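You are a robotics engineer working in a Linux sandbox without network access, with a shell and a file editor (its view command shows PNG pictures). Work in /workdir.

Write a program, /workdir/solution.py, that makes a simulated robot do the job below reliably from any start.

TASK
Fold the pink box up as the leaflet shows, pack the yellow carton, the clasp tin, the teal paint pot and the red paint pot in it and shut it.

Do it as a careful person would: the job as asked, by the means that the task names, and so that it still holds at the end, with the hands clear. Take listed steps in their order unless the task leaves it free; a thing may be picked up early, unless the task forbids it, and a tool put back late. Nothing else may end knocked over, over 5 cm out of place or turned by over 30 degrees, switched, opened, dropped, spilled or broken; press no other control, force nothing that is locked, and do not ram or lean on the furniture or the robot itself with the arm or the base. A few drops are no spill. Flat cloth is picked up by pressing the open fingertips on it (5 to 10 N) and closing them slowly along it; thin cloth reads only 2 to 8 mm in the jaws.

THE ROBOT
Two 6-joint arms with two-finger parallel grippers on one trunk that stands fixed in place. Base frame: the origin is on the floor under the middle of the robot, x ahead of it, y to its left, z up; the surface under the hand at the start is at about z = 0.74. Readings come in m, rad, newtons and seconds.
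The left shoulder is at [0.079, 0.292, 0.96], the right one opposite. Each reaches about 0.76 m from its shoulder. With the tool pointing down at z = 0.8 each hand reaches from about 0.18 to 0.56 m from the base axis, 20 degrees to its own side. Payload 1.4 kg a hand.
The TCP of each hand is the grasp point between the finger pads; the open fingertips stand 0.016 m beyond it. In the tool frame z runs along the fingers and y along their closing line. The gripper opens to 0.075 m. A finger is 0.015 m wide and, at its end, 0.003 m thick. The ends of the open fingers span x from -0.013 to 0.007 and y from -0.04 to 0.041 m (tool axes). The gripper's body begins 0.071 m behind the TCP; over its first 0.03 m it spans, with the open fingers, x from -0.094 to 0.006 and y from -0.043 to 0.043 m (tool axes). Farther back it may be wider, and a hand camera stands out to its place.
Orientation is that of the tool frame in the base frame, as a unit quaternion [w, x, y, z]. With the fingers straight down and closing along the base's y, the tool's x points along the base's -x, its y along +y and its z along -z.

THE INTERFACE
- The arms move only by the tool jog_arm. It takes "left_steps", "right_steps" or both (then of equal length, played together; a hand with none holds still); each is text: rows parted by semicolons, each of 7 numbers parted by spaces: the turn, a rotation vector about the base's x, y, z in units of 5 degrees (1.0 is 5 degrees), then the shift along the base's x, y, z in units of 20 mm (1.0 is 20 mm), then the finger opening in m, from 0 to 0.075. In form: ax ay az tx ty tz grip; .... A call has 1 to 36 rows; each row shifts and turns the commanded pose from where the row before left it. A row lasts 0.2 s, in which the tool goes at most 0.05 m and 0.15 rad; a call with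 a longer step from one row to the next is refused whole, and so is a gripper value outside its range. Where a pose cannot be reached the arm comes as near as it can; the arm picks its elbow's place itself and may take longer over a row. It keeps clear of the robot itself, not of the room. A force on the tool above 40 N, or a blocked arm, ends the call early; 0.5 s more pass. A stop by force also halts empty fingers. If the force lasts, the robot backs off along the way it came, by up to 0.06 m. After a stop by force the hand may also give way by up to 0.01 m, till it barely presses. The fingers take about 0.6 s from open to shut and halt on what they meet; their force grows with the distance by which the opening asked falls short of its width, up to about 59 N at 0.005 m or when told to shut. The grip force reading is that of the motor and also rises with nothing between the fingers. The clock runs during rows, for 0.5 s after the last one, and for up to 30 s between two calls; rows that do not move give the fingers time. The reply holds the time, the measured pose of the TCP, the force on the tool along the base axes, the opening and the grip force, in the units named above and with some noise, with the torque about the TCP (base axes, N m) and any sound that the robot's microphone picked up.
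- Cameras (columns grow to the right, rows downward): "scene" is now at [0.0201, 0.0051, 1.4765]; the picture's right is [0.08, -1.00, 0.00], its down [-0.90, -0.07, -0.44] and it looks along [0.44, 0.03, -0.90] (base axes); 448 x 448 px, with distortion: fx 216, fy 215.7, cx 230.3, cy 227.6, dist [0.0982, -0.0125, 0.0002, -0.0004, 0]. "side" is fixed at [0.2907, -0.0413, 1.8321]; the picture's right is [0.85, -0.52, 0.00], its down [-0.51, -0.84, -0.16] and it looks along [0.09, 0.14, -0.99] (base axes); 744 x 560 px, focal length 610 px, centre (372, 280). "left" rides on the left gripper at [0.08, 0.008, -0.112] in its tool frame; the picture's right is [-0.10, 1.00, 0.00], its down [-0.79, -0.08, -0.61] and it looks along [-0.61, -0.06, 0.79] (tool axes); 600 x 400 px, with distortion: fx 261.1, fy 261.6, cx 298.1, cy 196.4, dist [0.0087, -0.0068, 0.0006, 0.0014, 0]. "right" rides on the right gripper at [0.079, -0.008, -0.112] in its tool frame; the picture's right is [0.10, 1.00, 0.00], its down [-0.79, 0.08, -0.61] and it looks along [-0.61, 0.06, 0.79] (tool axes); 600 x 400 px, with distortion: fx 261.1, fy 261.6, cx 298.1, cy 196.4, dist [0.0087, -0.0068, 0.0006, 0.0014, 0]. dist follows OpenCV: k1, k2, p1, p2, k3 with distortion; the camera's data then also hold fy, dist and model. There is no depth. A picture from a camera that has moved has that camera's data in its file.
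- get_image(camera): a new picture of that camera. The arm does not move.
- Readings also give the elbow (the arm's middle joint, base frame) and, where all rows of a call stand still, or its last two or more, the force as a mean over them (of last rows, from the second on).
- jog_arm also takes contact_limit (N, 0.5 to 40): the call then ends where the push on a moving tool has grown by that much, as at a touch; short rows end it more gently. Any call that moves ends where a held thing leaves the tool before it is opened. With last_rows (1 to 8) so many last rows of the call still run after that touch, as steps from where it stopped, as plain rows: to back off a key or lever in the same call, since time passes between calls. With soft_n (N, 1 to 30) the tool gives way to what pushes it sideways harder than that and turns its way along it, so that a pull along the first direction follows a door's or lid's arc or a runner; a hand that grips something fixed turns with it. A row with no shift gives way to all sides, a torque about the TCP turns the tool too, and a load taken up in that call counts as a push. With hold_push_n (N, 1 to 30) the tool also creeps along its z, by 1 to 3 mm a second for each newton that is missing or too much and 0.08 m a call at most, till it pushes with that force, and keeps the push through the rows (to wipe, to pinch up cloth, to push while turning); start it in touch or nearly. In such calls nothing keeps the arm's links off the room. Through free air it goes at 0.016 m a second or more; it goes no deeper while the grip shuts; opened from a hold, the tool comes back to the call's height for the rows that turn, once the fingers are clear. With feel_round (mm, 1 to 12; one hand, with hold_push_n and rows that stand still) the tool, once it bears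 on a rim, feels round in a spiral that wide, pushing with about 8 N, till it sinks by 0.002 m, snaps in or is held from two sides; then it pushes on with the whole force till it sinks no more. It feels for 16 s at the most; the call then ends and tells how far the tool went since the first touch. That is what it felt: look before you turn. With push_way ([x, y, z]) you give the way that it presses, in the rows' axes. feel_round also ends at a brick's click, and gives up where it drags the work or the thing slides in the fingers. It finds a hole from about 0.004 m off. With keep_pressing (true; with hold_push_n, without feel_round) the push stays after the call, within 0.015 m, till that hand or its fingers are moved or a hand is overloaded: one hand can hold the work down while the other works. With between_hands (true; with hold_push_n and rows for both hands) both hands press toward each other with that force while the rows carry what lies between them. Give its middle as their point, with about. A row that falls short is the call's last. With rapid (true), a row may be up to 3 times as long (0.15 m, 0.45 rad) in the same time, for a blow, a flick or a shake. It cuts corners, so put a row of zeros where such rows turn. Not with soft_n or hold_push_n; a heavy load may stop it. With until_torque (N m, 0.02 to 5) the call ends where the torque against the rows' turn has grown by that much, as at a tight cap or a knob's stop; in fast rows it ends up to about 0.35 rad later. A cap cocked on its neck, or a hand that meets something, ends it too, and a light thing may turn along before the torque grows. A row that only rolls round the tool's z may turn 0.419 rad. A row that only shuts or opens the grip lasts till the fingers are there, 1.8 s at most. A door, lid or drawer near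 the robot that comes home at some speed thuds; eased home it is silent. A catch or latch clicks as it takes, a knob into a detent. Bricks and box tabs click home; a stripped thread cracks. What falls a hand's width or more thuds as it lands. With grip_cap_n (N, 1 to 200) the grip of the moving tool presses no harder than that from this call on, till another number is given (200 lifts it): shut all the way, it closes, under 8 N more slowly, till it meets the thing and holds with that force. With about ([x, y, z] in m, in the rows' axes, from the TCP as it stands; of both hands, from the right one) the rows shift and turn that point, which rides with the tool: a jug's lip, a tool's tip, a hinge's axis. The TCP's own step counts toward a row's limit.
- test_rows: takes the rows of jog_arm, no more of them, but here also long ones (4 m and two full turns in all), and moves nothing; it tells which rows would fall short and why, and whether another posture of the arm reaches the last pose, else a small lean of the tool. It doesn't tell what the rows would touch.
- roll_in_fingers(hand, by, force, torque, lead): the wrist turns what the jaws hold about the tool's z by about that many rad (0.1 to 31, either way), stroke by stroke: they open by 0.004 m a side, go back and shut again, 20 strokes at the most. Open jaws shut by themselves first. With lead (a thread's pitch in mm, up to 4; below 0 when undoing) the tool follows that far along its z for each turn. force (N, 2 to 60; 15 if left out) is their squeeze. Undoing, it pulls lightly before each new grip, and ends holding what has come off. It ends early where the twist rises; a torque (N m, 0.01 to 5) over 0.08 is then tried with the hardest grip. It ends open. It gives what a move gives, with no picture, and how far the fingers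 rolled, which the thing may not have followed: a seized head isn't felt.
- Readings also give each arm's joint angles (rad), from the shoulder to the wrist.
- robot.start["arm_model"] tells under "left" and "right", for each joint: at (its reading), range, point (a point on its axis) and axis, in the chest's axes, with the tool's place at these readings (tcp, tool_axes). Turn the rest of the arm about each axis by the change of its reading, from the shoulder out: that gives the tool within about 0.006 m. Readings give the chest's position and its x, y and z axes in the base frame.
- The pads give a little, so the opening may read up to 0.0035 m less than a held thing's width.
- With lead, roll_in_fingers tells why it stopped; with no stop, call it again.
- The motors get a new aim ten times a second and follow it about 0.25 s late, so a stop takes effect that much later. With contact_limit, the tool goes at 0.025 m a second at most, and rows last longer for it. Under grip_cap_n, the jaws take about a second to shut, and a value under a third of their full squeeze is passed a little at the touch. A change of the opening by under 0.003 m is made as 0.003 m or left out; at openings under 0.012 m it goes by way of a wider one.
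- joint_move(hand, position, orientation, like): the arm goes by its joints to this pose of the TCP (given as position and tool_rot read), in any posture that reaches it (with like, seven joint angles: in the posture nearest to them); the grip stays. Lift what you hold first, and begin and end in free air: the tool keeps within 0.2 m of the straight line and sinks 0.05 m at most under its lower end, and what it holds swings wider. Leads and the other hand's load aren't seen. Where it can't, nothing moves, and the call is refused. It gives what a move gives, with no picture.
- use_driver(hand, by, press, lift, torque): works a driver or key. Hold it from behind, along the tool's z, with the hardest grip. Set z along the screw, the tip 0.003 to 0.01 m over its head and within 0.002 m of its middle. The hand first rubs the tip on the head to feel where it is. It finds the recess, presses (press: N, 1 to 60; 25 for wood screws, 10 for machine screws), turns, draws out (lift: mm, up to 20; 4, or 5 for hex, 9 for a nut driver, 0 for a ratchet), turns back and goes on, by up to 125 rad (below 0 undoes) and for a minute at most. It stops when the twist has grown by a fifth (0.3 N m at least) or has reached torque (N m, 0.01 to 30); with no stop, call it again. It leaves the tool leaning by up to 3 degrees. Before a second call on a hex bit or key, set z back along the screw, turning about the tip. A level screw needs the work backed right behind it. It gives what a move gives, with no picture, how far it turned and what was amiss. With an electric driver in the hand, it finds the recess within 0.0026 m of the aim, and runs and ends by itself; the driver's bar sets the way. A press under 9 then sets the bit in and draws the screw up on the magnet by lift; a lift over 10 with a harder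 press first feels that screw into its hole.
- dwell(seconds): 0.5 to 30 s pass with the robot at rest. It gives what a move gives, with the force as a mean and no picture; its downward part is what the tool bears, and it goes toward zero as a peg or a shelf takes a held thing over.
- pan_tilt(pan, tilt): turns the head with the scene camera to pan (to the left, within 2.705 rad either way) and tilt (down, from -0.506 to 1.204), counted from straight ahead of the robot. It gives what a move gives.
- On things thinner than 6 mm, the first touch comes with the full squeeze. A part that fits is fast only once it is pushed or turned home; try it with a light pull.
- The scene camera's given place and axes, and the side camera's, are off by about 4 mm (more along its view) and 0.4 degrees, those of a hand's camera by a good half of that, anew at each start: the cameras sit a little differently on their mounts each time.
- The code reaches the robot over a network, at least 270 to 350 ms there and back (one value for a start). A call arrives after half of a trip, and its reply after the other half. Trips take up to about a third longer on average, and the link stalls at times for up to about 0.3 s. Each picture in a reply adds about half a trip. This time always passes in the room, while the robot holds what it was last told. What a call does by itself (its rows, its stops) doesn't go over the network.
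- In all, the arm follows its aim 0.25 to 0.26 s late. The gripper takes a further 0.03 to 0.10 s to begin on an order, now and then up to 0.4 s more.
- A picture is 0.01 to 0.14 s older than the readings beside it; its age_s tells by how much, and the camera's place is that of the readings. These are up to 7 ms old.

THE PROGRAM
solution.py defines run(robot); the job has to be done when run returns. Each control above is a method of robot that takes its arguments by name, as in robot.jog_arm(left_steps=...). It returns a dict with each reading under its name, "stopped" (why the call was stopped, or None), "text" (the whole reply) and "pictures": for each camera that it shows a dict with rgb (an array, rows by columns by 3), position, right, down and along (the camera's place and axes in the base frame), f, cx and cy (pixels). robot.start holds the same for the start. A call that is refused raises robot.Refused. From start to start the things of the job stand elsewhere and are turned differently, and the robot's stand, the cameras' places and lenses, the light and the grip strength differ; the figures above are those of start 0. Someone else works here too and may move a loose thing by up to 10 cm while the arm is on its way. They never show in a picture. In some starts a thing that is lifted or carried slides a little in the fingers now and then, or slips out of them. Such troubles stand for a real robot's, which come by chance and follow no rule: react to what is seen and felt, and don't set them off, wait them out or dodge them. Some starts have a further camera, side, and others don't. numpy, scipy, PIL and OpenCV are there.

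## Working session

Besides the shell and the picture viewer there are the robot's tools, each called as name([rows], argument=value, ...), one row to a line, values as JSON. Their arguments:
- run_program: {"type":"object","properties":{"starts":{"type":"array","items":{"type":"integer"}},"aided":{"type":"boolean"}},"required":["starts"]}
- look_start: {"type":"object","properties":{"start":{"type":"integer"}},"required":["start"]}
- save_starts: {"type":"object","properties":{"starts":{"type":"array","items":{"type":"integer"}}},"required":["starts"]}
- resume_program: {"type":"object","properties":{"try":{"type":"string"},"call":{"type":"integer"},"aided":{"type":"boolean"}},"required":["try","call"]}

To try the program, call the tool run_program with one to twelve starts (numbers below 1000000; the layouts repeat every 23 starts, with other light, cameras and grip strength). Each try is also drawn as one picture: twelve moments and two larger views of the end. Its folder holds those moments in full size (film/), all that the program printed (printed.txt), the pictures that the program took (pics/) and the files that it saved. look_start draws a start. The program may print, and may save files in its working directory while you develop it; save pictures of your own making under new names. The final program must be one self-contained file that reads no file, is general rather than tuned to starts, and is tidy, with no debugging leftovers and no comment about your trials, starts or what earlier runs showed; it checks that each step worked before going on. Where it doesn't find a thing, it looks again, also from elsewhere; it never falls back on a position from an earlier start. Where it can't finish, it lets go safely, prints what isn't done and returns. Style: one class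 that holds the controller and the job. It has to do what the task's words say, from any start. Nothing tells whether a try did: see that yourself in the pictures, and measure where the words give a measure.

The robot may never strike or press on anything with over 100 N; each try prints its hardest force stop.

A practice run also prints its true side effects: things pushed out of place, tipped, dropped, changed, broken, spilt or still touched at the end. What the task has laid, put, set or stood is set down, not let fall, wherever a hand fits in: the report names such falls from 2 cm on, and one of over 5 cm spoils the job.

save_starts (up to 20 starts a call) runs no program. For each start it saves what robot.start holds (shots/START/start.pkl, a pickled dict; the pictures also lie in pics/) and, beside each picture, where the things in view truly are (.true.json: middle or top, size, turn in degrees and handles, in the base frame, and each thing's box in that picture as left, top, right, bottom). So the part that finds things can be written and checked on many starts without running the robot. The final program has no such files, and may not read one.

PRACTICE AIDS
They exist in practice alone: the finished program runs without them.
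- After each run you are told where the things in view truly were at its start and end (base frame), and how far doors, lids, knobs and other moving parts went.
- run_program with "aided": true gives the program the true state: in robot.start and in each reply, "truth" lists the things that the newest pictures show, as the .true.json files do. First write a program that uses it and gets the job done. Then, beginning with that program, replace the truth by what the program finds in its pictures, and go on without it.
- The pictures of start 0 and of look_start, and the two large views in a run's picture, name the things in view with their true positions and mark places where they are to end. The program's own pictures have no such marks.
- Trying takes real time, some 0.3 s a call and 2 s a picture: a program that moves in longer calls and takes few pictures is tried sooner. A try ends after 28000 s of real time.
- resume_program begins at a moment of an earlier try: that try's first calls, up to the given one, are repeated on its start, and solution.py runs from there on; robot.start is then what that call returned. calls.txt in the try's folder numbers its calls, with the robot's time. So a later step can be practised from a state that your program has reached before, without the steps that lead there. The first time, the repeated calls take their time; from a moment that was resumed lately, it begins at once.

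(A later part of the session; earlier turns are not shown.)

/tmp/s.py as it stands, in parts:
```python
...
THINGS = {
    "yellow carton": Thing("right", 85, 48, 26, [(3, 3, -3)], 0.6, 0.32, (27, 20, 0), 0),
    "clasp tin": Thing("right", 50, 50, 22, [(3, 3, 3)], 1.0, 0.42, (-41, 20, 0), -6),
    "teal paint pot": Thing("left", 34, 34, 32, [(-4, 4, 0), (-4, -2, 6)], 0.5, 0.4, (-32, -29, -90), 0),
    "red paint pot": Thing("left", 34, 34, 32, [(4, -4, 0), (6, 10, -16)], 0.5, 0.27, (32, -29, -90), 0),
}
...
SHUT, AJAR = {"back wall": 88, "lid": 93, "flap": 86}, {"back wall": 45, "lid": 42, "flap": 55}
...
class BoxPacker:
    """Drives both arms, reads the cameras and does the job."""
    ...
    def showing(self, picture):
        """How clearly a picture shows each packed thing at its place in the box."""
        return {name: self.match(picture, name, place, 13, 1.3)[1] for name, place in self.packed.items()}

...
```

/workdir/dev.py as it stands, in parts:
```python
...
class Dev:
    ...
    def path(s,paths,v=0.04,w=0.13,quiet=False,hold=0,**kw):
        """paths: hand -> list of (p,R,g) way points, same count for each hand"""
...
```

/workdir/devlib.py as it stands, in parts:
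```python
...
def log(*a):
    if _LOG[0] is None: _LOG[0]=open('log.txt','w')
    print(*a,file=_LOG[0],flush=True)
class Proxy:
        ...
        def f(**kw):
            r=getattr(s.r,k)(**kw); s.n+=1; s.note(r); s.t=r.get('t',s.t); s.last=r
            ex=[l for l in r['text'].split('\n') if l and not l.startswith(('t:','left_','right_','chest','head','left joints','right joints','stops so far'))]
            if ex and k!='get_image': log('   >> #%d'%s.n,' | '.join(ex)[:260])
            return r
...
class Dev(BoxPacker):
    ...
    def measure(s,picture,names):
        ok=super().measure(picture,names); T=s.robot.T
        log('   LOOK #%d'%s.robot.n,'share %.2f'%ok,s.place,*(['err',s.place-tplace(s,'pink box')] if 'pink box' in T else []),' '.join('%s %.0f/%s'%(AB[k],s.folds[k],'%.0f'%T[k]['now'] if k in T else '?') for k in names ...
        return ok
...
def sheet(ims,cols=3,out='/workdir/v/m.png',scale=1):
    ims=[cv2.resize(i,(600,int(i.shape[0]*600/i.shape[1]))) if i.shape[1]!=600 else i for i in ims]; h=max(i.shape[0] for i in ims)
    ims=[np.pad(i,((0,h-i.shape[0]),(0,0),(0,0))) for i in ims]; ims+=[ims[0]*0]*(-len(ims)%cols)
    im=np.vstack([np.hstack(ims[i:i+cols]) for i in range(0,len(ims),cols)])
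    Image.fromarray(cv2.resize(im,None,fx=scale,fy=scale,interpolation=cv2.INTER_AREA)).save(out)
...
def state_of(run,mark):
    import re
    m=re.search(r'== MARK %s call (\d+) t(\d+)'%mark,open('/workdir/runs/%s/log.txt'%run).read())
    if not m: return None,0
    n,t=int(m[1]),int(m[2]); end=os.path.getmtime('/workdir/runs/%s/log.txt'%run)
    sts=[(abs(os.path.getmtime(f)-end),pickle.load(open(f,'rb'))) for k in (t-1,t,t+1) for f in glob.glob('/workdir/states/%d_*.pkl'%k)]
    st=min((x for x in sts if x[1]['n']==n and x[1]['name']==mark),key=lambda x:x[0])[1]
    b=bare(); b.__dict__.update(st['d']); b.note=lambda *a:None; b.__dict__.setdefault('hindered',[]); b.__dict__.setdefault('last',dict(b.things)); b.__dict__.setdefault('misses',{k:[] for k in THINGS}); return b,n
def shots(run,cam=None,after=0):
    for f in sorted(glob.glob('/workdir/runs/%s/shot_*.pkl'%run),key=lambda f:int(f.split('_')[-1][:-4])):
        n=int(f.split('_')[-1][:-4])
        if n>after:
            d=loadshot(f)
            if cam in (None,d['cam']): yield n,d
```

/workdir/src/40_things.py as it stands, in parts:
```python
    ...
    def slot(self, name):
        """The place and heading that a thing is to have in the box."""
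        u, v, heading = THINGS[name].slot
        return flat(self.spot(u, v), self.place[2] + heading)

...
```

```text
truly, at the start (base frame, m): pink box middle [0.461, 0.035, 0.741], turned -91.0 degrees; yellow carton middle [0.366, -0.161, 0.753], turned -152.0 degrees; pink box inside top [0.462, 0.035, 0.743], turned -91.0 degrees; clasp tin middle [0.68, -0.177, 0.751], turned 92.0 degrees; teal paint pot middle [0.405, 0.264, 0.756], turned -136.0 degrees; red paint pot middle [0.564, 0.198, 0.756], turned 179.0 degrees; pink box left front ear middle [0.367, 0.146, 0.741], turned to -0.0 degrees (shut 90.0, open 0.0); pink box right front ear middle [0.361, -0.072, 0.741], turned to -0.0 degrees (shut 90.0, open 0.0); pink box left side middle [0.464, 0.144, 0.741], turned to 0.0 degrees (shut 90.0, open 0.0); pink box right side middle [0.458, -0.074, 0.741], turned to 0.0 degrees (shut 90.0, open 0.0); pink box wall top middle [0.341, 0.038, 0.741], turned to -0.0 degrees (shut 90.0, open 0.0); pink box front wall middle [0.367, 0.037, 0.741], turned to -0.0 degrees (shut 90.0, open 0.0); pink box inner wall middle [0.315, 0.039, 0.741], turned to 0.0 degrees (shut 90.0, open 0.0); pink box right back ear middle [0.552, -0.076, 0.741], turned to 0.0 degrees (shut 90.0, open 0.0); pink box left back ear middle [0.557, 0.141, 0.741], turned to 0.0 degrees (shut 90.0, open 0.0); pink box back wall middle [0.555, 0.032, 0.741], turned to -0.0 degrees (shut 90.0, open 0.0)
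truly, at the end (base frame, m): pink box middle [0.405, 0.103, 0.741], turned 179.0 degrees; yellow carton middle [0.384, 0.085, 0.756], turned 179.0 degrees; pink box inside top [0.405, 0.101, 0.743], turned 179.0 degrees; clasp tin middle [0.454, 0.083, 0.754], turned 92.0 degrees; teal paint pot middle [0.44, 0.133, 0.759], turned 133.0 degrees; red paint pot middle [0.378, 0.137, 0.759], turned 103.0 degrees; pink box right front ear middle [0.348, 0.172, 0.764], turned to 89.6 degrees (shut 90.0, open 0.0); pink box wall top middle [0.406, 0.171, 0.787], turned to 82.5 degrees (shut 90.0, open 0.0); pink box front wall middle [0.406, 0.175, 0.764], turned to 89.4 degrees (shut 90.0, open 0.0); pink box right side middle [0.318, 0.104, 0.764], turned to 89.6 degrees (shut 90.0, open 0.0); pink box inner wall middle [0.406, 0.167, 0.765], turned to 96.5 degrees (shut 90.0, open 0.0); pink box right lid wing middle [0.326, 0.1, 0.766], turned to 100.4 degrees (shut 90.0, open 0.0); pink box lid flap middle [0.406, 0.163, 0.762], turned to 85.8 degrees (shut 90.0, open 0.0); pink box lid middle [0.405, 0.097, 0.783], turned to 94.1 degrees (shut 90.0, open 0.0); green clay dish middle [0.34, 0.476, 0.751], turned -90.0 degrees; pink box left front ear middle [0.464, 0.17, 0.764], turned to 89.6 degrees (shut 90.0, open 0.0)
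truly, parts that move: pink box left front ear turns from 90 (shut) to 0 (open) degrees: -0 at the start, -18.2 to 153 on the way, 89.6 at the end; pink box right front ear turns from 90 (shut) to 0 (open) degrees: -0 at the start, -28.8 to 154.2 on the way, 89.6 at the end; pink box left side turns from 90 (shut) to 0 (open) degrees: 0 at the start, 0 to 142.7 on the way, 89.5 at the end; pink box right side turns from 90 (shut) to 0 (open) degrees: 0 at the start, 0 to 147.1 on the way, 89.6 at the end; pink box wall top turns from 90 (shut) to 0 (open) degrees: -0 at the start, -0 to 98.3 on the way, 82.5 at the end; pink box front wall turns from 90 (shut) to 0 (open) degrees: -0 at the start, -0 to 90.8 on the way, 89.4 at the end; pink box inner wall turns from 90 (shut) to 0 (open) degrees: 0 at the start, 0 to 108.6 on the way, 96.5 at the end; pink box right back ear turns from 90 (shut) to 0 (open) degrees: 0 at the start, -28.8 to 165.2 on the way, 91.4 at the end
The box is folded, packed and shut.

start 117: the program ran to its end; ended at 908 s after 467 calls; force stops 0; side effects: none; picture: runs/091_start117/film.png
truly, at the start (base frame, m): pink box middle [0.422, -0.108, 0.741], turned -71.0 degrees; yellow carton middle [0.358, -0.302, 0.753], turned 151.0 degrees; pink box inside top [0.423, -0.108, 0.743], turned -71.0 degrees; clasp tin middle [0.526, -0.367, 0.751], turned -172.0 degrees; teal paint pot middle [0.354, 0.064, 0.756], turned 128.0 degrees; red paint pot middle [0.516, 0.096, 0.756], turned -149.0 degrees; stepped side panel middle [0.5, 0.408, 0.854], turned -90.0 degrees; price tag middle [0.375, 0.37, 0.765], turned -90.0 degrees; stepped side panel middle [0.5, 0.332, 0.854], turned -90.0 degrees; blue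 bear key ring middle [0.34, 0.537, 0.773], turned -90.0 degrees; card holder middle [0.375, 0.37, 0.747], turned -90.0 degrees; pink clay dish middle [0.29, 0.414, 0.751], turned -90.0 degrees; green cat key ring middle [0.28, 0.537, 0.773], turned -90.0 degrees; panel holder middle [0.5, 0.37, 0.752], turned -90.0 degrees; green clay dish middle [0.29, 0.326, 0.751], turned -90.0 degrees; pink box right front ear middle [0.365, -0.242, 0.741], turned to -0.0 degrees (shut 90.0, open 0.0)
truly, at the end (base frame, m): pink box middle [0.404, 0.038, 0.741], turned -180.0 degrees; yellow carton middle [0.376, 0.022, 0.756], turned -179.0 degrees; pink box inside top [0.404, 0.037, 0.743], turned -180.0 degrees; clasp tin middle [0.446, 0.021, 0.754], turned -156.0 degrees; teal paint pot middle [0.437, 0.072, 0.759], turned 98.0 degrees; red paint pot middle [0.374, 0.071, 0.759], turned 152.0 degrees; green clay dish middle [0.29, 0.326, 0.751], turned -90.0 degrees; price tag middle [0.375, 0.37, 0.765], turned -90.0 degrees; pink clay dish middle [0.29, 0.414, 0.751], turned -90.0 degrees; card holder middle [0.375, 0.37, 0.747], turned -90.0 degrees; stepped side panel middle [0.5, 0.332, 0.854], turned -90.0 degrees; pink box right front ear middle [0.345, 0.106, 0.764], turned to 89.6 degrees (shut 90.0, open 0.0); pink box wall top middle [0.403, 0.107, 0.787], turned to 81.3 degrees (shut 90.0, open 0.0); stepped side panel middle [0.5, 0.408, 0.854], turned -90.0 degrees; pink box front wall middle [0.403, 0.11, 0.764], turned to 89.4 degrees (shut 90.0, open 0.0); pink box inner wall middle [0.403, 0.103, 0.765], turned to 97.7 degrees (shut 90.0, open 0.0)
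truly, parts that move: pink box right front ear turns from 90 (shut) to 0 (open) degrees: -0 at the start, -55.9 to 152 on the way, 89.6 at the end; pink box inner wall turns from 90 (shut) to 0 (open) degrees: 0 at the start, 0 to 109.3 on the way, 97.7 at the end; pink box wall top turns from 90 (shut) to 0 (open) degrees: -0 at the start, -0 to 98.2 on the way, 81.3 at the end; pink box front wall turns from 90 (shut) to 0 (open) degrees: -0 at the start, -0 to 90.8 on the way, 89.4 at the end; pink box left side turns from 90 (shut) to 0 (open) degrees: 0 at the start, 0 to 146.6 on the way, 89.6 at the end; pink box left back ear turns from 90 (shut) to 0 (open) degrees: 0 at the start, -27.2 to 163.4 on the way, 89.4 at the end; pink box left front ear turns from 90 (shut) to 0 (open) degrees: -0 at the start, -27.2 to 153.5 on the way, 89.6 at the end; pink box left lid wing turns from 90 (shut) to 0 (open) degrees: 0 at the start, -0.1 to 172 on the way, 99.8 at the end
The box is folded, packed and shut.

start 118: the program ran to its end; ended at 1066 s after 546 calls; force stops 0; side effects: none; picture: runs/091_start118/film.png
truly, at the start (base frame, m): pink box middle [0.363, 0.11, 0.741], turned -77.0 degrees; yellow carton middle [0.327, -0.183, 0.753], turned -67.0 degrees; pink box inside top [0.365, 0.11, 0.743], turned -77.0 degrees; clasp tin middle [0.424, -0.08, 0.751], turned -44.0 degrees; teal paint pot middle [0.538, 0.335, 0.756], turned -155.0 degrees; red paint pot middle [0.379, 0.368, 0.756], turned 161.0 degrees; pink box right front ear middle [0.293, -0.018, 0.741], turned to -0.0 degrees (shut 90.0, open 0.0); pink box left side middle [0.339, 0.216, 0.741], turned to 0.0 degrees (shut 90.0, open 0.0); pink box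 left front ear middle [0.245, 0.195, 0.741], turned to -0.0 degrees (shut 90.0, open 0.0); pink box right side middle [0.387, 0.003, 0.741], turned to 0.0 degrees (shut 90.0, open 0.0); pink box left back ear middle [0.431, 0.236, 0.741], turned to 0.0 degrees (shut 90.0, open 0.0); pink box wall top middle [0.246, 0.083, 0.741], turned to -0.0 degrees (shut 90.0, open 0.0); pink box inner wall middle [0.221, 0.078, 0.741], turned to -0.0 degrees (shut 90.0, open 0.0); pink box front wall middle [0.271, 0.089, 0.741], turned to -0.0 degrees (shut 90.0, open 0.0); pink box back wall middle [0.455, 0.13, 0.741], turned to -0.0 degrees (shut 90.0, open 0.0); green clay dish middle [0.29, 0.476, 0.751], turned -90.0 degrees
truly, at the end (base frame, m): pink box middle [0.408, 0.14, 0.741], turned -177.0 degrees; yellow carton middle [0.381, 0.119, 0.756], turned -176.0 degrees; pink box inside top [0.408, 0.138, 0.743], turned -177.0 degrees; clasp tin middle [0.454, 0.12, 0.754], turned -70.0 degrees; teal paint pot middle [0.438, 0.173, 0.759], turned 119.0 degrees; red paint pot middle [0.374, 0.169, 0.759], turned 60.0 degrees; pink box wall top middle [0.404, 0.208, 0.787], turned to 80.7 degrees (shut 90.0, open 0.0); pink box right side middle [0.322, 0.135, 0.764], turned to 89.6 degrees (shut 90.0, open 0.0); pink box right lid wing middle [0.329, 0.131, 0.767], turned to 99.5 degrees (shut 90.0, open 0.0); pink box front wall middle [0.404, 0.212, 0.764], turned to 89.4 degrees (shut 90.0, open 0.0); pink box inner wall middle [0.405, 0.205, 0.765], turned to 98.2 degrees (shut 90.0, open 0.0); pink box lid flap middle [0.405, 0.2, 0.763], turned to 85.0 degrees (shut 90.0, open 0.0); pink box lid middle [0.409, 0.133, 0.784], turned to 94.6 degrees (shut 90.0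, open 0.0); green clay dish middle [0.29, 0.476, 0.751], turned -90.0 degrees; pink box left front ear middle [0.462, 0.211, 0.764], turned to 89.6 degrees (shut 90.0, open 0.0); pink box right back ear middle [0.351, 0.068, 0.764], turned to 89.4 degrees (shut 90.0, open 0.0)
truly, parts that move: pink box right front ear turns from 90 (shut) to 0 (open) degrees: -0 at the start, -38.3 to 151.3 on the way, 89.6 at the end; pink box left side turns from 90 (shut) to 0 (open) degrees: 0 at the start, 0 to 139.7 on the way, 89.5 at the end; pink box left front ear turns from 90 (shut) to 0 (open) degrees: -0 at the start, -8 to 150.6 on the way, 89.6 at the end; pink box right side turns from 90 (shut) to 0 (open) degrees: 0 at the start, -0.1 to 149.5 on the way, 89.6 at the end; pink box left back ear turns from 90 (shut) to 0 (open) degrees: 0 at the start, -8 to 166.7 on the way, 89.4 at the end; pink box wall top turns from 90 (shut) to 0 (open) degrees: -0 at the start, -0.2 to 98.5 on the way, 80.7 at the end; pink box inner wall turns from 90 (shut) to 0 (open) degrees: -0 at the start, -0.1 to 109.6 on the way, 98.2 at the end; pink box front wall turns from 90 (shut) to 0 (open) degrees: -0 at the start, -0 to 90.7 on the way, 89.4 at the end
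Trouble: the lid did not stay shut
Trouble: something keeps the lid from coming down
Trouble: something keeps the lid from coming down
Not done: shutting the lid

start 119: the program ran to its end; ended at 1070 s after 552 calls; force stops 0; side effects: none; picture: runs/091_start119/film.png
truly, at the start (base frame, m): pink box middle [0.548, 0.127, 0.741], turned 77.0 degrees; yellow carton middle [0.392, -0.309, 0.753], turned 87.0 degrees; pink box inside top [0.546, 0.127, 0.743], turned 77.0 degrees; clasp tin middle [0.321, -0.142, 0.751], turned -121.0 degrees; teal paint pot middle [0.286, 0.299, 0.756], turned 28.0 degrees; red paint pot middle [0.439, -0.088, 0.756], turned 172.0 degrees; pink box lid middle [0.369, 0.167, 0.741], turned to 0.0 degrees (shut 90.0, open 0.0); pink box lid flap middle [0.287, 0.186, 0.741], turned to 0.0 degrees (shut 90.0, open 0.0); pink box left lid wing middle [0.345, 0.071, 0.741], turned to 0.0 degrees (shut 90.0, open 0.0); pink box back wall middle [0.456, 0.148, 0.741], turned to -0.0 degrees (shut 90.0, open 0.0); pink box right lid wing middle [0.388, 0.264, 0.741], turned to 0.0 degrees (shut 90.0, open 0.0); pink box left back ear middle [0.433, 0.041, 0.741], turned to 0.0 degrees (shut 90.0, open 0.0); pink box right back ear middle [0.48, 0.254, 0.741], turned to 0.0 degrees (shut 90.0, open 0.0); pink box left side middle [0.524, 0.02, 0.741], turned to 0.0 degrees (shut 90.0, open 0.0); pink box right side middle [0.572, 0.233, 0.741], turned to 0.0 degrees (shut 90.0, open 0.0); stepped side panel middle [0.5, 0.432, 0.854], turned -90.0 degrees
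truly, at the end (base frame, m): pink box middle [0.398, 0.062, 0.741], turned 180.0 degrees; yellow carton middle [0.371, 0.044, 0.756], turned 0.0 degrees; pink box inside top [0.398, 0.061, 0.743], turned 180.0 degrees; clasp tin middle [0.438, 0.045, 0.754], turned -135.0 degrees; teal paint pot middle [0.432, 0.09, 0.759], turned -122.0 degrees; red paint pot middle [0.366, 0.09, 0.759], turned 128.0 degrees; green clay dish middle [0.29, 0.426, 0.751], turned -90.0 degrees; pink box right front ear middle [0.34, 0.131, 0.764], turned to 89.6 degrees (shut 90.0, open 0.0); pink box wall top middle [0.398, 0.131, 0.787], turned to 80.8 degrees (shut 90.0, open 0.0); pink box front wall middle [0.398, 0.134, 0.764], turned to 89.4 degrees (shut 90.0, open 0.0); pink box inner wall middle [0.398, 0.127, 0.765], turned to 98.2 degrees (shut 90.0, open 0.0); pink box lid flap middle [0.398, 0.123, 0.762], turned to 84.3 degrees (shut 90.0, open 0.0); pink box right side middle [0.311, 0.063, 0.764], turned to 89.6 degrees (shut 90.0, open 0.0); price tag middle [0.375, 0.47, 0.765], turned -90.0 degrees; pink box right lid wing middle [0.318, 0.058, 0.766], turned to 99.3 degrees (shut 90.0, open 0.0); stepped side panel middle [0.5, 0.432, 0.854], turned -90.0 degrees
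truly, parts that move: pink box lid turns from 90 (shut) to 0 (open) degrees: 0 at the start, -0.7 to 95.3 on the way, 95.3 at the end; pink box lid flap turns from 90 (shut) to 0 (open) degrees: 0 at the start, 0 to 110.8 on the way, 84.3 at the end; pink box left lid wing turns from 90 (shut) to 0 (open) degrees: 0 at the start, -0.1 to 172 on the way, 99.5 at the end; pink box back wall turns from 90 (shut) to 0 (open) degrees: -0 at the start, -0.1 to 90.5 on the way, 87.5 at the end; pink box right lid wing turns from 90 (shut) to 0 (open) degrees: 0 at the start, -0.1 to 172 on the way, 99.3 at the end; pink box left back ear turns from 90 (shut) to 0 (open) degrees: 0 at the start, -34 to 163.7 on the way, 89.4 at the end; pink box right back ear turns from 90 (shut) to 0 (open) degrees: 0 at the start, -28.5 to 162.7 on the way, 89.7 at the end; pink box left side turns from 90 (shut) to 0 (open) degrees: 0 at the start, -0.1 to 148.2 on the way, 90.1 at the end
The box is folded, packed and shut.

start 120: the program ran to its end; ended at 956 s after 509 calls; force stops 0; side effects: none; picture: runs/091_start120/film.png
truly, at the start (base frame, m): pink box middle [0.464, 0.082, 0.741], turned -109.0 degrees; yellow carton middle [0.5, -0.147, 0.753], turned -98.0 degrees; pink box inside top [0.466, 0.081, 0.743], turned -109.0 degrees; clasp tin middle [0.609, -0.164, 0.751], turned -147.0 degrees; teal paint pot middle [0.469, 0.329, 0.756], turned 139.0 degrees; red paint pot middle [0.483, 0.265, 0.756], turned 140.0 degrees; pink box left front ear middle [0.407, 0.216, 0.741], turned to -0.0 degrees (shut 90.0, open 0.0); pink box inner wall middle [0.326, 0.128, 0.741], turned to 0.0 degrees (shut 90.0, open 0.0); pink box wall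 top middle [0.35, 0.12, 0.741], turned to -0.0 degrees (shut 90.0, open 0.0); pink box front wall middle [0.375, 0.112, 0.741], turned to -0.0 degrees (shut 90.0, open 0.0); folded t-shirt middle [0.45, -0.513, 0.771], turned -89.0 degrees; folded t-shirt middle [0.441, -0.51, 0.75], turned -91.0 degrees; pink box left side middle [0.499, 0.185, 0.741], turned to 0.0 degrees (shut 90.0, open 0.0); pink box right front ear middle [0.338, 0.009, 0.741], turned to -0.0 degrees (shut 90.0, open 0.0); green clay dish middle [0.34, 0.476, 0.751], turned -90.0 degrees; pink box right side middle [0.429, -0.022, 0.741], turned to 0.0 degrees (shut 90.0, open 0.0)
truly, at the end (base frame, m): pink box middle [0.407, 0.105, 0.741], turned -179.0 degrees; yellow carton middle [0.379, 0.086, 0.756], turned -180.0 degrees; pink box inside top [0.407, 0.103, 0.743], turned -179.0 degrees; clasp tin middle [0.449, 0.084, 0.754], turned -162.0 degrees; teal paint pot middle [0.441, 0.138, 0.759], turned 49.0 degrees; red paint pot middle [0.377, 0.136, 0.759], turned 36.0 degrees; pink box right front ear middle [0.348, 0.172, 0.764], turned to 89.6 degrees (shut 90.0, open 0.0); pink box wall top middle [0.406, 0.174, 0.787], turned to 82.0 degrees (shut 90.0, open 0.0); pink box front wall middle [0.406, 0.177, 0.764], turned to 89.4 degrees (shut 90.0, open 0.0); pink box inner wall middle [0.406, 0.17, 0.765], turned to 97.0 degrees (shut 90.0, open 0.0); pink box right side middle [0.32, 0.103, 0.764], turned to 89.5 degrees (shut 90.0, open 0.0); pink box right lid wing middle [0.328, 0.1, 0.766], turned to 99.5 degrees (shut 90.0, open 0.0); pink box lid flap middle [0.406, 0.166, 0.762], turned to 86.5 degrees (shut 90.0, open 0.0); pink box lid middle [0.407, 0.099, 0.783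], turned to 93.5 degrees (shut 90.0, open 0.0); pink box left front ear middle [0.464, 0.174, 0.764], turned to 89.6 degrees (shut 90.0, open 0.0); green clay dish middle [0.34, 0.476, 0.751], turned -90.0 degrees
truly, parts that move: pink box left front ear turns from 90 (shut) to 0 (open) degrees: -0 at the start, -26.2 to 151.8 on the way, 89.6 at the end; pink box inner wall turns from 90 (shut) to 0 (open) degrees: 0 at the start, 0 to 107.6 on the way, 97 at the end; pink box wall top turns from 90 (shut) to 0 (open) degrees: -0 at the start, -0 to 98.5 on the way, 82 at the end; pink box front wall turns from 90 (shut) to 0 (open) degrees: -0 at the start, -0 to 90.7 on the way, 89.4 at the end; pink box left side turns from 90 (shut) to 0 (open) degrees: 0 at the start, 0 to 145.7 on the way, 90.2 at the end; pink box right front ear turns from 90 (shut) to 0 (open) degrees: -0 at the start, -38 to 152.6 on the way, 89.6 at the end; pink box right side turns from 90 (shut) to 0 (open) degrees: 0 at the start, 0 to 149.3 on the way, 89.5 at the end; pink box back wall turns from 90 (shut) to 0 (open) degrees: -0 at the start, -0 to 90.5 on the way, 89.2 at the end
The box is folded, packed and shut.

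start 121: the program ran to its end; ended at 933 s after 483 calls; force stops 0; side effects: none; picture: runs/091_start121/film.png
truly, at the start (base frame, m): pink box middle [0.42, -0.022, 0.741], turned -106.0 degrees; yellow carton middle [0.284, -0.298, 0.753], turned -34.0 degrees; pink box inside top [0.422, -0.023, 0.743], turned -106.0 degrees; clasp tin middle [0.523, -0.281, 0.751], turned -56.0 degrees; teal paint pot middle [0.553, 0.125, 0.756], turned 108.0 degrees; red paint pot middle [0.29, 0.164, 0.756], turned -164.0 degrees; pink box right side middle [0.39, -0.127, 0.741], turned to 0.0 degrees (shut 90.0, open 0.0); pink box right front ear middle [0.297, -0.1, 0.741], turned to -0.0 degrees (shut 90.0, open 0.0); pink box right back ear middle [0.48, -0.153, 0.741], turned to 0.0 degrees (shut 90.0, open 0.0); pink box inner wall middle [0.281, 0.018, 0.741], turned to 0.0 degrees (shut 90.0, open 0.0); pink box wall top middle [0.305, 0.011, 0.741], turned to -0.0 degrees (shut 90.0, open 0.0); pink box front wall middle [0.33, 0.004, 0.741], turned to -0.0 degrees (shut 90.0, open 0.0); pink box left front ear middle [0.358, 0.11, 0.741], turned to -0.0 degrees (shut 90.0, open 0.0); pink box back wall middle [0.511, -0.048, 0.741], turned to -0.0 degrees (shut 90.0, open 0.0); pink box right lid wing middle [0.572, -0.169, 0.741], turned to 0.0 degrees (shut 90.0, open 0.0); pink box left side middle [0.451, 0.083, 0.741], turned to 0.0 degrees (shut 90.0, open 0.0)
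truly, at the end (base frame, m): pink box middle [0.4, 0.039, 0.741], turned -179.0 degrees; yellow carton middle [0.375, 0.018, 0.756], turned 1.0 degrees; pink box inside top [0.4, 0.037, 0.743], turned -179.0 degrees; clasp tin middle [0.444, 0.019, 0.754], turned -56.0 degrees; teal paint pot middle [0.43, 0.07, 0.759], turned 34.0 degrees; red paint pot middle [0.367, 0.067, 0.759], turned -177.0 degrees; green clay dish middle [0.29, 0.326, 0.751], turned -90.0 degrees; price tag middle [0.375, 0.37, 0.765], turned -90.0 degrees; pink clay dish middle [0.29, 0.414, 0.751], turned -90.0 degrees; card holder middle [0.375, 0.37, 0.747], turned -90.0 degrees; stepped side panel middle [0.5, 0.332, 0.854], turned -90.0 degrees; pink box right front ear middle [0.34, 0.106, 0.764], turned to 89.6 degrees (shut 90.0, open 0.0); pink box wall top middle [0.398, 0.107, 0.787], turned to 81.4 degrees (shut 90.0, open 0.0); stepped side panel middle [0.5, 0.408, 0.854], turned -90.0 degrees; pink box front wall middle [0.398, 0.11, 0.764], turned to 89.4 degrees (shut 90.0, open 0.0); pink box inner wall middle [0.398, 0.103, 0.765], turned to 97.6 degrees (shut 90.0, open 0.0)
truly, parts that move: pink box right side turns from 90 (shut) to 0 (open) degrees: 0 at the start, -0.1 to 148.3 on the way, 89.6 at the end; pink box right front ear turns from 90 (shut) to 0 (open) degrees: -0 at the start, -33.5 to 151.3 on the way, 89.6 at the end; pink box right back ear turns from 90 (shut) to 0 (open) degrees: 0 at the start, -33.4 to 163.6 on the way, 89.4 at the end; pink box inner wall turns from 90 (shut) to 0 (open) degrees: 0 at the start, 0 to 109.4 on the way, 97.6 at the end; pink box wall top turns from 90 (shut) to 0 (open) degrees: -0 at the start, -0 to 98.3 on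 the way, 81.4 at the end; pink box front wall turns from 90 (shut) to 0 (open) degrees: -0 at the start, -0 to 90.7 on the way, 89.4 at the end; pink box left front ear turns from 90 (shut) to 0 (open) degrees: -0 at the start, -25.8 to 153.4 on the way, 89.6 at the end; pink box back wall turns from 90 (shut) to 0 (open) degrees: -0 at the start, -0 to 90.6 on the way, 87.4 at the end
The box is folded, packed and shut.
```

```bash
cd /workdir; cp solution.py fallback_091.py; ls runs/091_start118/pics/*.png | tail -8; tail -90 runs/091_start118/calls.txt | cut -c1-150 | grep -n "get_image\|pan_tilt"; sed -n 372,499p src/30_fold.py
```

```text
runs/091_start118/pics/463_left.png
runs/091_start118/pics/473_right.png
runs/091_start118/pics/479_left.png
runs/091_start118/pics/481_left.png
runs/091_start118/pics/492_right.png
runs/091_start118/pics/519_right.png
runs/091_start118/pics/530_right.png
runs/091_start118/pics/562_right.png
13:469 914.2 s get_image
23:479 934.5 s get_image
54:510 998.3 s get_image
        self.folds.update(TRAY)

    def tip_tray(self, hand, angle):
        """Tips the held tray over its back edge, so that the table starts the back wall's crease."""
        hold, edge = self.shifted(hand, 0 * EZ), self.spot(0, 71.5)

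        def tipped(by):
            swing = about(self.way(1, 0), -by)
            return hold._replace(tcp=edge + swing @ (hold.tcp - edge), axes=swing @ hold.axes, force=-by / 12 * EZ)

        self.go(hand, hold, grip_cap_n=200)
        self.go(hand, *map(tipped, np.linspace(0, angle, 7)), tipped(angle), speed=40)
        self.go(hand, *map(tipped, np.linspace(angle, 0, 7)), speed=60)
        self.folds["back wall"] = 14

    def on_panel(self, name, u, v, folds):
        """A point in the middle of a panel's card and its inward normal, when the box is folded this far."""
        axes, shift = (part[list(PANELS).index(name)] for part in self.frames(self.place, {**self.folds, **folds}))
        return shift + axes @ (u, v, 0), axes[:, 2]

    def fold_lid_part(self, hand, name, goal, held_at):
        """Folds a wing or the flap: a finger goes under the hovering lid, which the other hand then holds down."""
        holder, (middle, out) = OTHER[hand], self.crease(name)
        axes, hover = self.stance(hand, out, 42, self.pitch_for(middle)), self.folds["back wall"]
        holding = self.stance(holder, -out, 20, 10 + self.pitch_for(middle))

        def pushing(angle, push=0.0, radius=None):
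            point, normal = self.on_arc(name, radius or np.interp(angle, (90, 135), (27, 31)), angle)
            return self.tip_at(flat(point, max(point[2], 7)), axes, np.interp(angle, (20, 70), (70, 26)), out, push * normal)

        def pressing(wall, force=0.0):
            point, normal = self.on_panel("lid", held_at, 185, {"back wall": wall, "lid": 0})
            return self.tip_at(point + CARD / 2 * normal, holding, force=-force * EZ)

        self.park(*SIDE)
        self.travel({hand: pushing(0, radius=66), holder: pressing(hover + 10)})
        self.settle(hand, holder, within=1.5)
        self.go(hand, pushing(0, radius=29), speed=80)
        self.go(holder, *map(pressing, np.linspace(hover, 0, 4)), pressing(0, 22), speed=40)
        for angle in range(15, goal + 1, 15):
            self.go(hand, pushing(angle, max(5.5, 2 + angle / 25) * (angle > self.folds[name])), speed=30)
            if angle in (45, 90, 120):
                self.settle(hand, within=4)
        if goal == 180:
            self.go(hand, *[pushing(goal, 18)] * 12)
        self.go(hand, *(pushing(angle, radius=30) for angle in np.arange(goal - 15, goal / 2 - 25, -15)), speed=60)
        self.go(holder, pressing(0), pressing(hover / 2), pressing(hover + 5), speed=80)
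        self.let_go(*SIDE)
        self.folds[name] = goal / 2

    def fold_wings(self):
        """Starts the back wall, so that the lid hovers, and folds the lid's wings upright."""
        self.grasp_side("left")
        self.tip_tray("left", 48)
        self.carry("left", self.stations()[2])
        self.release("left", 44)
        self.look(0, 40, "back wall")
        for hand, side in SIDE.items():
            name = hand + " wing"
            self.repeat("a wing", {name: (82, partial(self.fold_lid_part, hand, name, 180, -12 * side))}, 110)

    def fold_flap(self):
        """Turns the box sideways and folds the lid's flap half way, where it stays springy."""
        self.grasp_side("left", 20)
        self.carry("left", self.stations()[3])
        self.release("left", 44)
        self.look(0, 100, "back wall")
        self.repeat("the flap", {"flap": (35, partial(self.fold_lid_part, "right", "flap", 105, 0))}, 190)

    def swing_lid(self, hand):
        """Swings the lid over while the other hand steadies the tray, till the jaws straddle its back corner."""
        holder, back = OTHER[hand], self.way(0, 1)

        def pushing(wall, lid, along, force=1.5, lean=42.0, grip=0.0):
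            point, normal = self.on_panel("lid", 0, 116.6 + along, {"back wall": wall, "lid": lid})
            point = point - (CARD / 2 + 1) * normal
            axes = self.stance(hand, back, lean, 12)
            return self.tip_at(flat(point, max(point[2], 10)), axes, grip, -back, force * normal)

        self.park(*SIDE)
        self.press({holder: (self.spot(0, -66, 48), self.stance(holder, -back, 55, 10))}, 10, {hand: pushing(0, 0, 175, 0)})
        self.go(hand, pushing(0, 0, 128, 0), pushing(22, 3, 126), pushing(36, 7, 120), pushing(55, 9, 104),
                pushing(72, 9, 92), pushing(90, 9, 88), pushing(90, 30, 88), pushing(90, 45, 85, 2, 35),
                pushing(90, 56, 78, 2, 25), pushing(90, 63, 66, 2, 18), speed=80)
        self.go(hand, pushing(90, 63, 60, 2, 18, 75), pushing(90, 64, 57, 2, 32, 75), self.straddling(hand, 25), speed=60)
        if self.error(hand) > 8.5:
            raise Stuck("the jaws did not get round the back of the box")
        self.settle(hand, within=2)
        self.go(holder, self.shifted(holder, 0 * EZ), self.shifted(holder, self.way(0, -34, 14)),
                self.shifted(holder, self.way(0, -50, 40)), speed=60)

    def straddling(self, hand, gape, push=0.0, down=3.0):
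        """The aim with one finger high on the back wall and the other on the lid, which gapes by this angle."""
        back = self.way(0, 1)
        axes = self.stance(hand, back, 12 + 0.95 * gape, 12)
        return self.tip_at(self.spot(0, 72, 32), axes, 75, back, -push * back - down * EZ)

    def tuck_flap(self, hand):
        """Bends the springy flap in behind the front wall, while the other hand backs the box and holds the lid."""
        backer, back, rest = OTHER[hand], self.way(0, 1), self.folds["flap"]
        axes = self.stance(hand, -back, 48, 10)

        def guiding(gape, angle):
            point, normal = self.on_panel("flap", 0, 272, {"back wall": 90, "lid": 90 - gape, "flap": angle})
            push = np.clip(0.17 * (angle - rest), 0, 8)
            return self.tip_at(point - (CARD / 2 - 0.27 * push) * normal, axes, 30, -back, push * normal)

        def both(*steps, speed):
            aims = [guiding(*step) for step in steps]
            self.move({hand: aims, backer: [self.straddling(backer, min(25, gape + 2), 0.6 * aim.force @ back)
                                            for (gape, _), aim in zip(steps, aims)]}, speed=speed)

        ready = guiding(33, rest)
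        self.go(hand, ready._replace(tcp=ready.tcp - 35 * back), ready, speed=80)
        self.settle(hand, within=1.5)
        both((27, rest + 2), (24, 64), (23, 78), speed=40)
        both((22, 95), (21, 111), speed=40)
        self.settle(hand, backer, within=2)
        both((17, 111), (14, 107), (11.5, 102), speed=25)
        self.settle(hand, within=2.5)
        self.move({backer: [self.straddling(backer, 8, 3, 8), self.straddling(backer, 3, 0, 8)],
                   hand: [self.shifted(hand, self.way(0, -10, 2)), self.shifted(hand, self.way(0, -35, 14))]}, speed=20)
        if self.error(backer) > 8:
            raise Stuck("something keeps the lid from coming down")
        self.press({hand: (self.spot(0, -45, 47.6), self.stance(hand, -back, 30, 10))}, 8)
        self.go(backer, self.shifted(backer, self.way(0, 8, 4)), self.shifted(backer, self.way(0, 20, 60)))
        self.let_go(hand)
        self.folds.update(SHUT)
```

```bash
cd /workdir && python - <<'E'
import sys; sys.path.insert(0,'/workdir')
from devlib import *
P='runs/091_start118/pics/'
sheet([np.array(Image.open(P+f).convert('RGB')) for f in ('492_right.png','519_right.png','530_right.png','562_right.png')],cols=2)
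E
cat runs/091_start118/pics/519_right.json | head -c 900; echo; sed -n 1,60p src/20_see.py; grep -n "get_image" runs/091_start118/calls.txt | tail -5; head -c 600 runs/091_start118/calls.txt; ls runs/091_start118
```

```text
{"position": [0.219, 0.1059, 1.0113], "right": [-0.0556, 0.9985, -0.0062], "down": [0.6132, 0.0391, 0.789], "along": [0.788, 0.0401, -0.6143], "f": 261.1, "cx": 298.1, "cy": 196.4, "fy": 261.6, "dist": [0.0087, -0.0068, 0.0006, 0.0014, 0], "model": "radial", "age_s": 0.051}

    # ------------------------------------------------------------------ cameras

    @staticmethod
    def read_place(picture):
        """Place and axes of a camera as its picture tells them."""
        view = np.column_stack([picture[key] for key in ("right", "down", "along")])
        return 1e3 * np.array(picture["position"]) - ORIGIN, Rotation.from_matrix(view).as_matrix()

    def camera_pose(self, hand, q, skew=None):
        """True place and axes of a hand's camera at these readings."""
        skew = self.skew[hand] if skew is None else skew
        tcp, axes = self.true_pose(hand, q, skew)
        eye, view = self.mount[hand]
        return tcp + axes @ (eye + skew[9:12]), axes @ turn(skew[12:]) @ view

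    @staticmethod
    def burnt(picture):
        """The share of a picture that is plain white."""
        return (picture["rgb"][::4, ::4].min(-1) > 245).mean()

    def shoot(self, camera):
        """A new picture, with the camera's place `eye` and its axes `view` in the world frame.

        The exposure wavers, so a picture that is burnt out is taken again.
        """
        pictures = []
        while len(pictures) < 4 and all(self.burnt(picture) > 0.15 for picture in pictures):
            pictures.append(dict(self.robot.get_image(camera=camera)["pictures"][camera]))
        picture = min(pictures, key=self.burnt)
        eye, view = self.read_place(picture)
        if camera in SIDE:
            axes = view @ self.mount[camera][1].T
            picture["q"] = self.inverse(camera, eye - axes @ self.mount[camera][0], axes)
            eye, view = self.camera_pose(camera, picture["q"])
        picture.update(eye=eye, view=view, smooth=cv2.GaussianBlur(picture["rgb"].astype(np.float32), (0, 0), 0.7))
        return picture

    @staticmethod
    def project(picture, points):
        """Pixels of world points; those behind the camera or far to its side land outside the picture."""
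        seen = (points - picture["eye"]) @ picture["view"]
        x, y = np.moveaxis(seen[..., :2] / np.maximum(seen[..., 2:], 1.0), -1, 0)
        k1, k2, p1, p2, _ = picture.get("dist", np.zeros(5))
        square = np.minimum(x * x + y * y, 3.0)
        gain = 1 + k1 * square + k2 * square ** 2
        x, y = x * gain + 2 * p1 * x * y + p2 * (square + 2 * x * x), y * gain + 2 * p2 * x * y + p1 * (square + 2 * y * y)
        pixels = np.stack([picture["f"] * x + picture["cx"], picture.get("fy", picture["f"]) * y + picture["cy"]], -1)
        return np.where(seen[..., 2:] > 20, pixels, -1e4).clip(-1e4, 1e4)

    @staticmethod
    def sample(picture, pixels):
        """Colours at a grid of pixels; black outside the picture."""
        return cv2.remap(picture["smooth"], pixels.astype(np.float32), None, cv2.INTER_LINEAR)

    def plan_view(self, picture, low, high, step, z=0.0):
        """A grid of points between two corners at height z, and the picture's colours at them."""
        x, y = np.meshgrid(np.arange(low[0], high[0], step), np.arange(low[1], high[1], step), indexing="ij")
        points = np.stack([x, y, np.full(x.shape, z)], -1)
        return points, self.sample(picture, self.project(picture, points))
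432:432 838.4 s get_image
443:443 862.6 s get_image
469:469 914.2 s get_image
479:479 934.5 s get_image
510:510 998.3 s get_image
1 2.6 s jog_arm
2 5.0 s jog_arm
3 6.5 s pan_tilt
4 6.8 s get_image
5 9.3 s jog_arm
6 12.7 s jog_arm
7 13.1 s get_image
8 15.9 s jog_arm
9 16.3 s get_image
10 19.2 s jog_arm
11 19.5 s get_image
12 22.0 s jog_arm
13 22.4 s get_image
14 25.0 s jog_arm
15 25.4 s get_image
16 29.6 s jog_arm
17 29.9 s get_image
18 32.7 s jog_arm
19 33.0 s get_image
20 35.2 s jog_arm
21 35.6 s get_image
22 40.1 s jog_arm
23 44.5 s jog_arm
24 44.8 s get_image
25 47.8 s jog_arm
26 48.2 s get_image
27 51.5 s jog_arm
28 51.8 s get_image
29 55.0 s jog_arm
30 55.3 s get_image
31 58.4 s jog_arm
32 58.7 s get_image
33 63.0 scalls.txt
film
film.png
pics
printed.txt
solution.py
```

View /workdir/v/m.png

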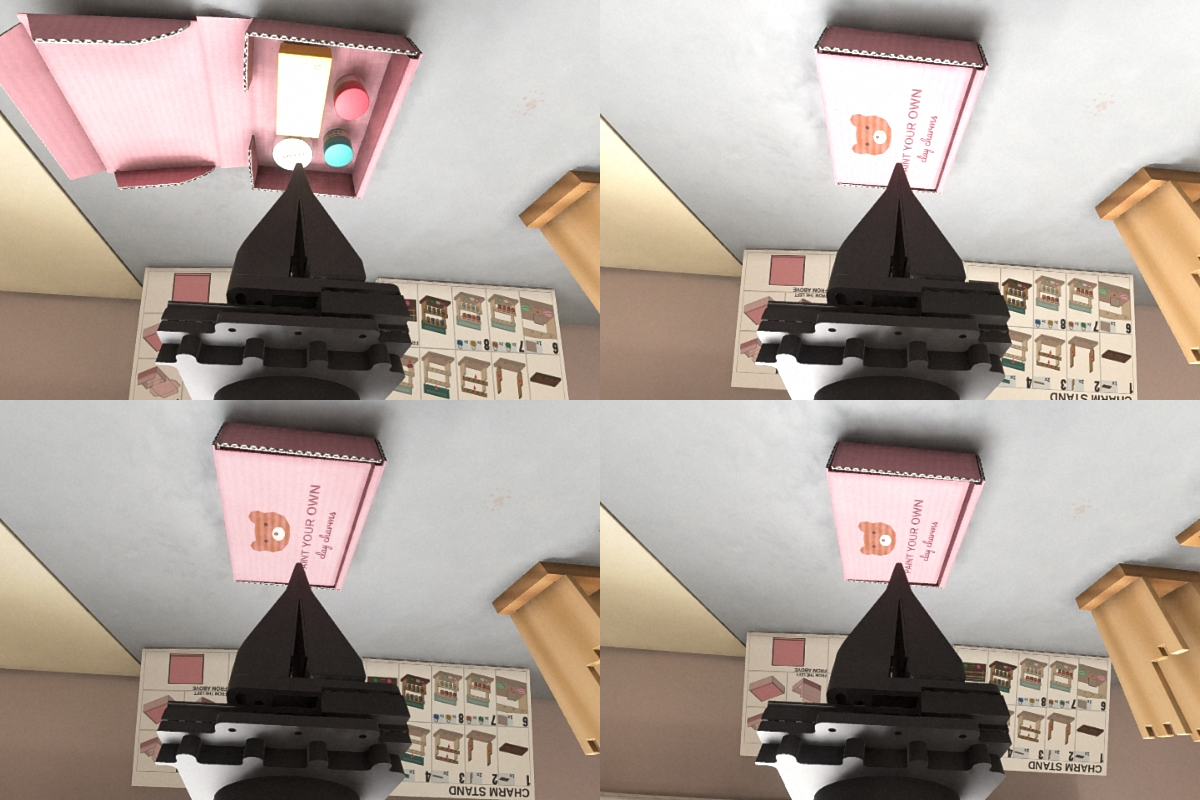

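```bash
cd /workdir && cat > chk2.py <<'E'
from devlib import *
from multiprocessing import Pool
def one(run):
    try: b,n=state_of(run,'pack_all')
    except Exception: return []
    if b is None: return []
    o=[]
    for k,d in shots(run,after=n):
        if d['cam']=='scene': continue
        r=[]
        for gain in 1,1.25,1.5:
            pic=dict(d['pic']); pic['rgb']=np.clip(pic['rgb']*gain,0,255).astype(np.uint8); pic['smooth']=cv2.GaussianBlur(pic['rgb'].astype(np.float32),(0,0),0.7)
            fits=[]
            for g in SHUT,AJAR:
                b.place=d['place'].copy(); b.folds={**d['folds'],**g}
                fits.append((BoxPacker.measure(b,pic,('back wall','lid')),b.place,b.folds))
            s,b.place,b.folds=max(fits,key=lambda f:f[0])
            b.packed={k:b.slot(k) for k in THINGS}; b.things=dict(b.packed)
            r.append('%.2f %3.0f+%3.0f=%3.0f sh%.2f'%(s,b.folds['back wall'],b.folds['lid'],b.folds['back wall']+b.folds['lid'],np.mean(list(b.showing(pic).values()))))
        T=d['T']; o.append('%s #%d true %3.0f+%3.0f | '%(run,k,T['back wall']['now'],T['lid']['now'])+' | '.join(r))
    return o
runs=sorted(os.path.basename(r) for r in glob.glob('/workdir/runs/0[78]*') if os.path.exists(r+'/log.txt'))
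with Pool(6) as p:
    for o in p.map(one,runs):
        for l in o: print(l)
E
nproc; timeout 560 python chk2.py
```

```text
2
070_start74 #484 true  90+ 92 | 0.79  84+ 95=179 sh0.29 | 0.77  96+ 83=179 sh0.22 | 0.80  62+ 94=156 sh0.17
077_start83 #491 true  87+ 94 | 0.79  84+ 95=179 sh0.31 | 0.82  84+ 95=179 sh0.30 | 0.71  92+ 86=178 sh0.28
077_start84 #469 true  88+ 94 | 0.84  82+ 95=177 sh0.29 | 0.85  81+ 95=176 sh0.28 | 0.74  75+ 41=116 sh0.23
077_start85 #501 true  88+ 94 | 0.81  84+ 95=179 sh0.30 | 0.75  83+ 95=178 sh0.27 | 0.74  49+122=171 sh0.21
077_start89 #472 true  89+ 94 | 0.81  86+ 94=180 sh0.28 | 0.80  85+ 94=179 sh0.28 | 0.77  84+ 94=178 sh0.24
077_start90 #480 true  87+ 94 | 0.75  84+ 95=179 sh0.28 | 0.73  85+ 93=178 sh0.24 | 0.78  84+ 73=156 sh0.18
077_start91 #465 true  90+ 92 | 0.83  87+ 93=179 sh0.29 | 0.74  84+ 94=179 sh0.27 | 0.82  53+119=173 sh0.22
077_start92 #486 true  90+ 93 | 0.78  86+ 94=179 sh0.29 | 0.73  79+ 98=177 sh0.25 | 0.77  -4+ 24= 20 sh0.19
077_start93 #494 true  87+ 95 | 0.82  80+ 96=177 sh0.27 | 0.68  89+ 90=179 sh0.25 | 0.87  95+ 81=177 sh0.19
077_start94 #465 true  87+ 95 | 0.82  84+ 96=180 sh0.30 | 0.70  71+ 45=116 sh0.27 | 0.82  -4+ 20= 16 sh0.23
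077_start95 #488 true  88+ 95 | 0.79  83+ 96=179 sh0.28 | 0.70  86+ 93=179 sh0.21 | 0.77  -4+ 20= 16 sh0.15
077_start96 #520 true  89+ 93 | 0.82  86+ 93=179 sh0.32 | 0.84  85+ 94=179 sh0.32 | 0.73  75+ 42=117 sh0.29
077_start97 #455 true  90+ 92 | 0.79  84+ 95=179 sh0.28 | 0.73  90+ 90=180 sh0.22 | 0.79  93+ 85=178 sh0.16
083_start103 #482 true  88+ 94 | 0.71  84+ 94=178 sh0.28 | 0.71  83+ 95=178 sh0.28 | 0.76 112+ 72=184 sh0.24
083_start105 #462 true  88+ 95 | 0.83  84+ 95=179 sh0.30 | 0.83  83+ 96=179 sh0.29 | 0.76  71+102=173 sh0.23
083_start106 #471 true  90+ 93 | 0.81  87+ 93=180 sh0.30 | 0.79  86+ 94=180 sh0.29 | 0.78  85+ 94=180 sh0.24
083_start109 #533 true  88+ 94 | 0.82  83+ 93=177 sh0.31 | 0.77  82+ 96=178 sh0.30 | 0.79 114+ 72=186 sh0.26
083_start110 #473 true  90+ 93 | 0.80  85+ 94=179 sh0.31 | 0.79  83+ 95=179 sh0.27 | 0.81  69+ 98=167 sh0.20
083_start111 #438 true  88+ 93 | 0.81  85+ 94=179 sh0.32 | 0.75 127+ 67=194 sh0.28 | 0.79  -4+ 28= 24 sh0.23
083_start123 #440 true  89+ 93 | 0.82  85+ 94=179 sh0.30 | 0.80  84+ 95=178 sh0.28 | 0.81  48+122=171 sh0.24
083_start124 #491 true  87+ 94 | 0.80  83+ 95=178 sh0.30 | 0.74  94+ 83=177 sh0.26 | 0.79 115+ 72=187 sh0.20
083_start98 #477 true  90+ 93 | 0.82  86+ 93=179 sh0.31 | 0.76  80+ 97=177 sh0.26 | 0.78  49+124=173 sh0.21
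083_start99 #457 true  89+ 94 | 0.77  85+ 94=179 sh0.26 | 0.73 101+ 77=178 sh0.21 | 0.79  91+ 87=178 sh0.16
084_start102 #489 true  87+ 92 | 0.84  83+ 93=176 sh0.29 | 0.82  84+ 92=175 sh0.26 | 0.82  69+ 98=167 sh0.19
085_start104 #497 true  89+ 94 | 0.81  84+ 95=179 sh0.28 | 0.74  73+ 97=170 sh0.23 | 0.79  -4+ 28= 24 sh0.15
087_start103 #618 true  86+ 81 | 0.69  79+ 85=164 sh0.28 | 0.65  78+ 72=150 sh0.26 | 0.73  89+ 72=161 sh0.20
087_start103 #635 true  86+ 80 | 0.72  79+ 85=164 sh0.25 | 0.68  78+ 93=172 sh0.25 | 0.63  89+ 77=166 sh0.19
087_start103 #664 true  86+ 82 | 0.72  80+ 87=167 sh0.25 | 0.70  78+108=186 sh0.21 | 0.85  89+ 73=162 sh0.14
089_start103 #575 true  88+ 94 | 0.72  84+ 94=178 sh0.28 | 0.73  84+ 94=178 sh0.28 | 0.77 116+ 72=188 sh0.24
```

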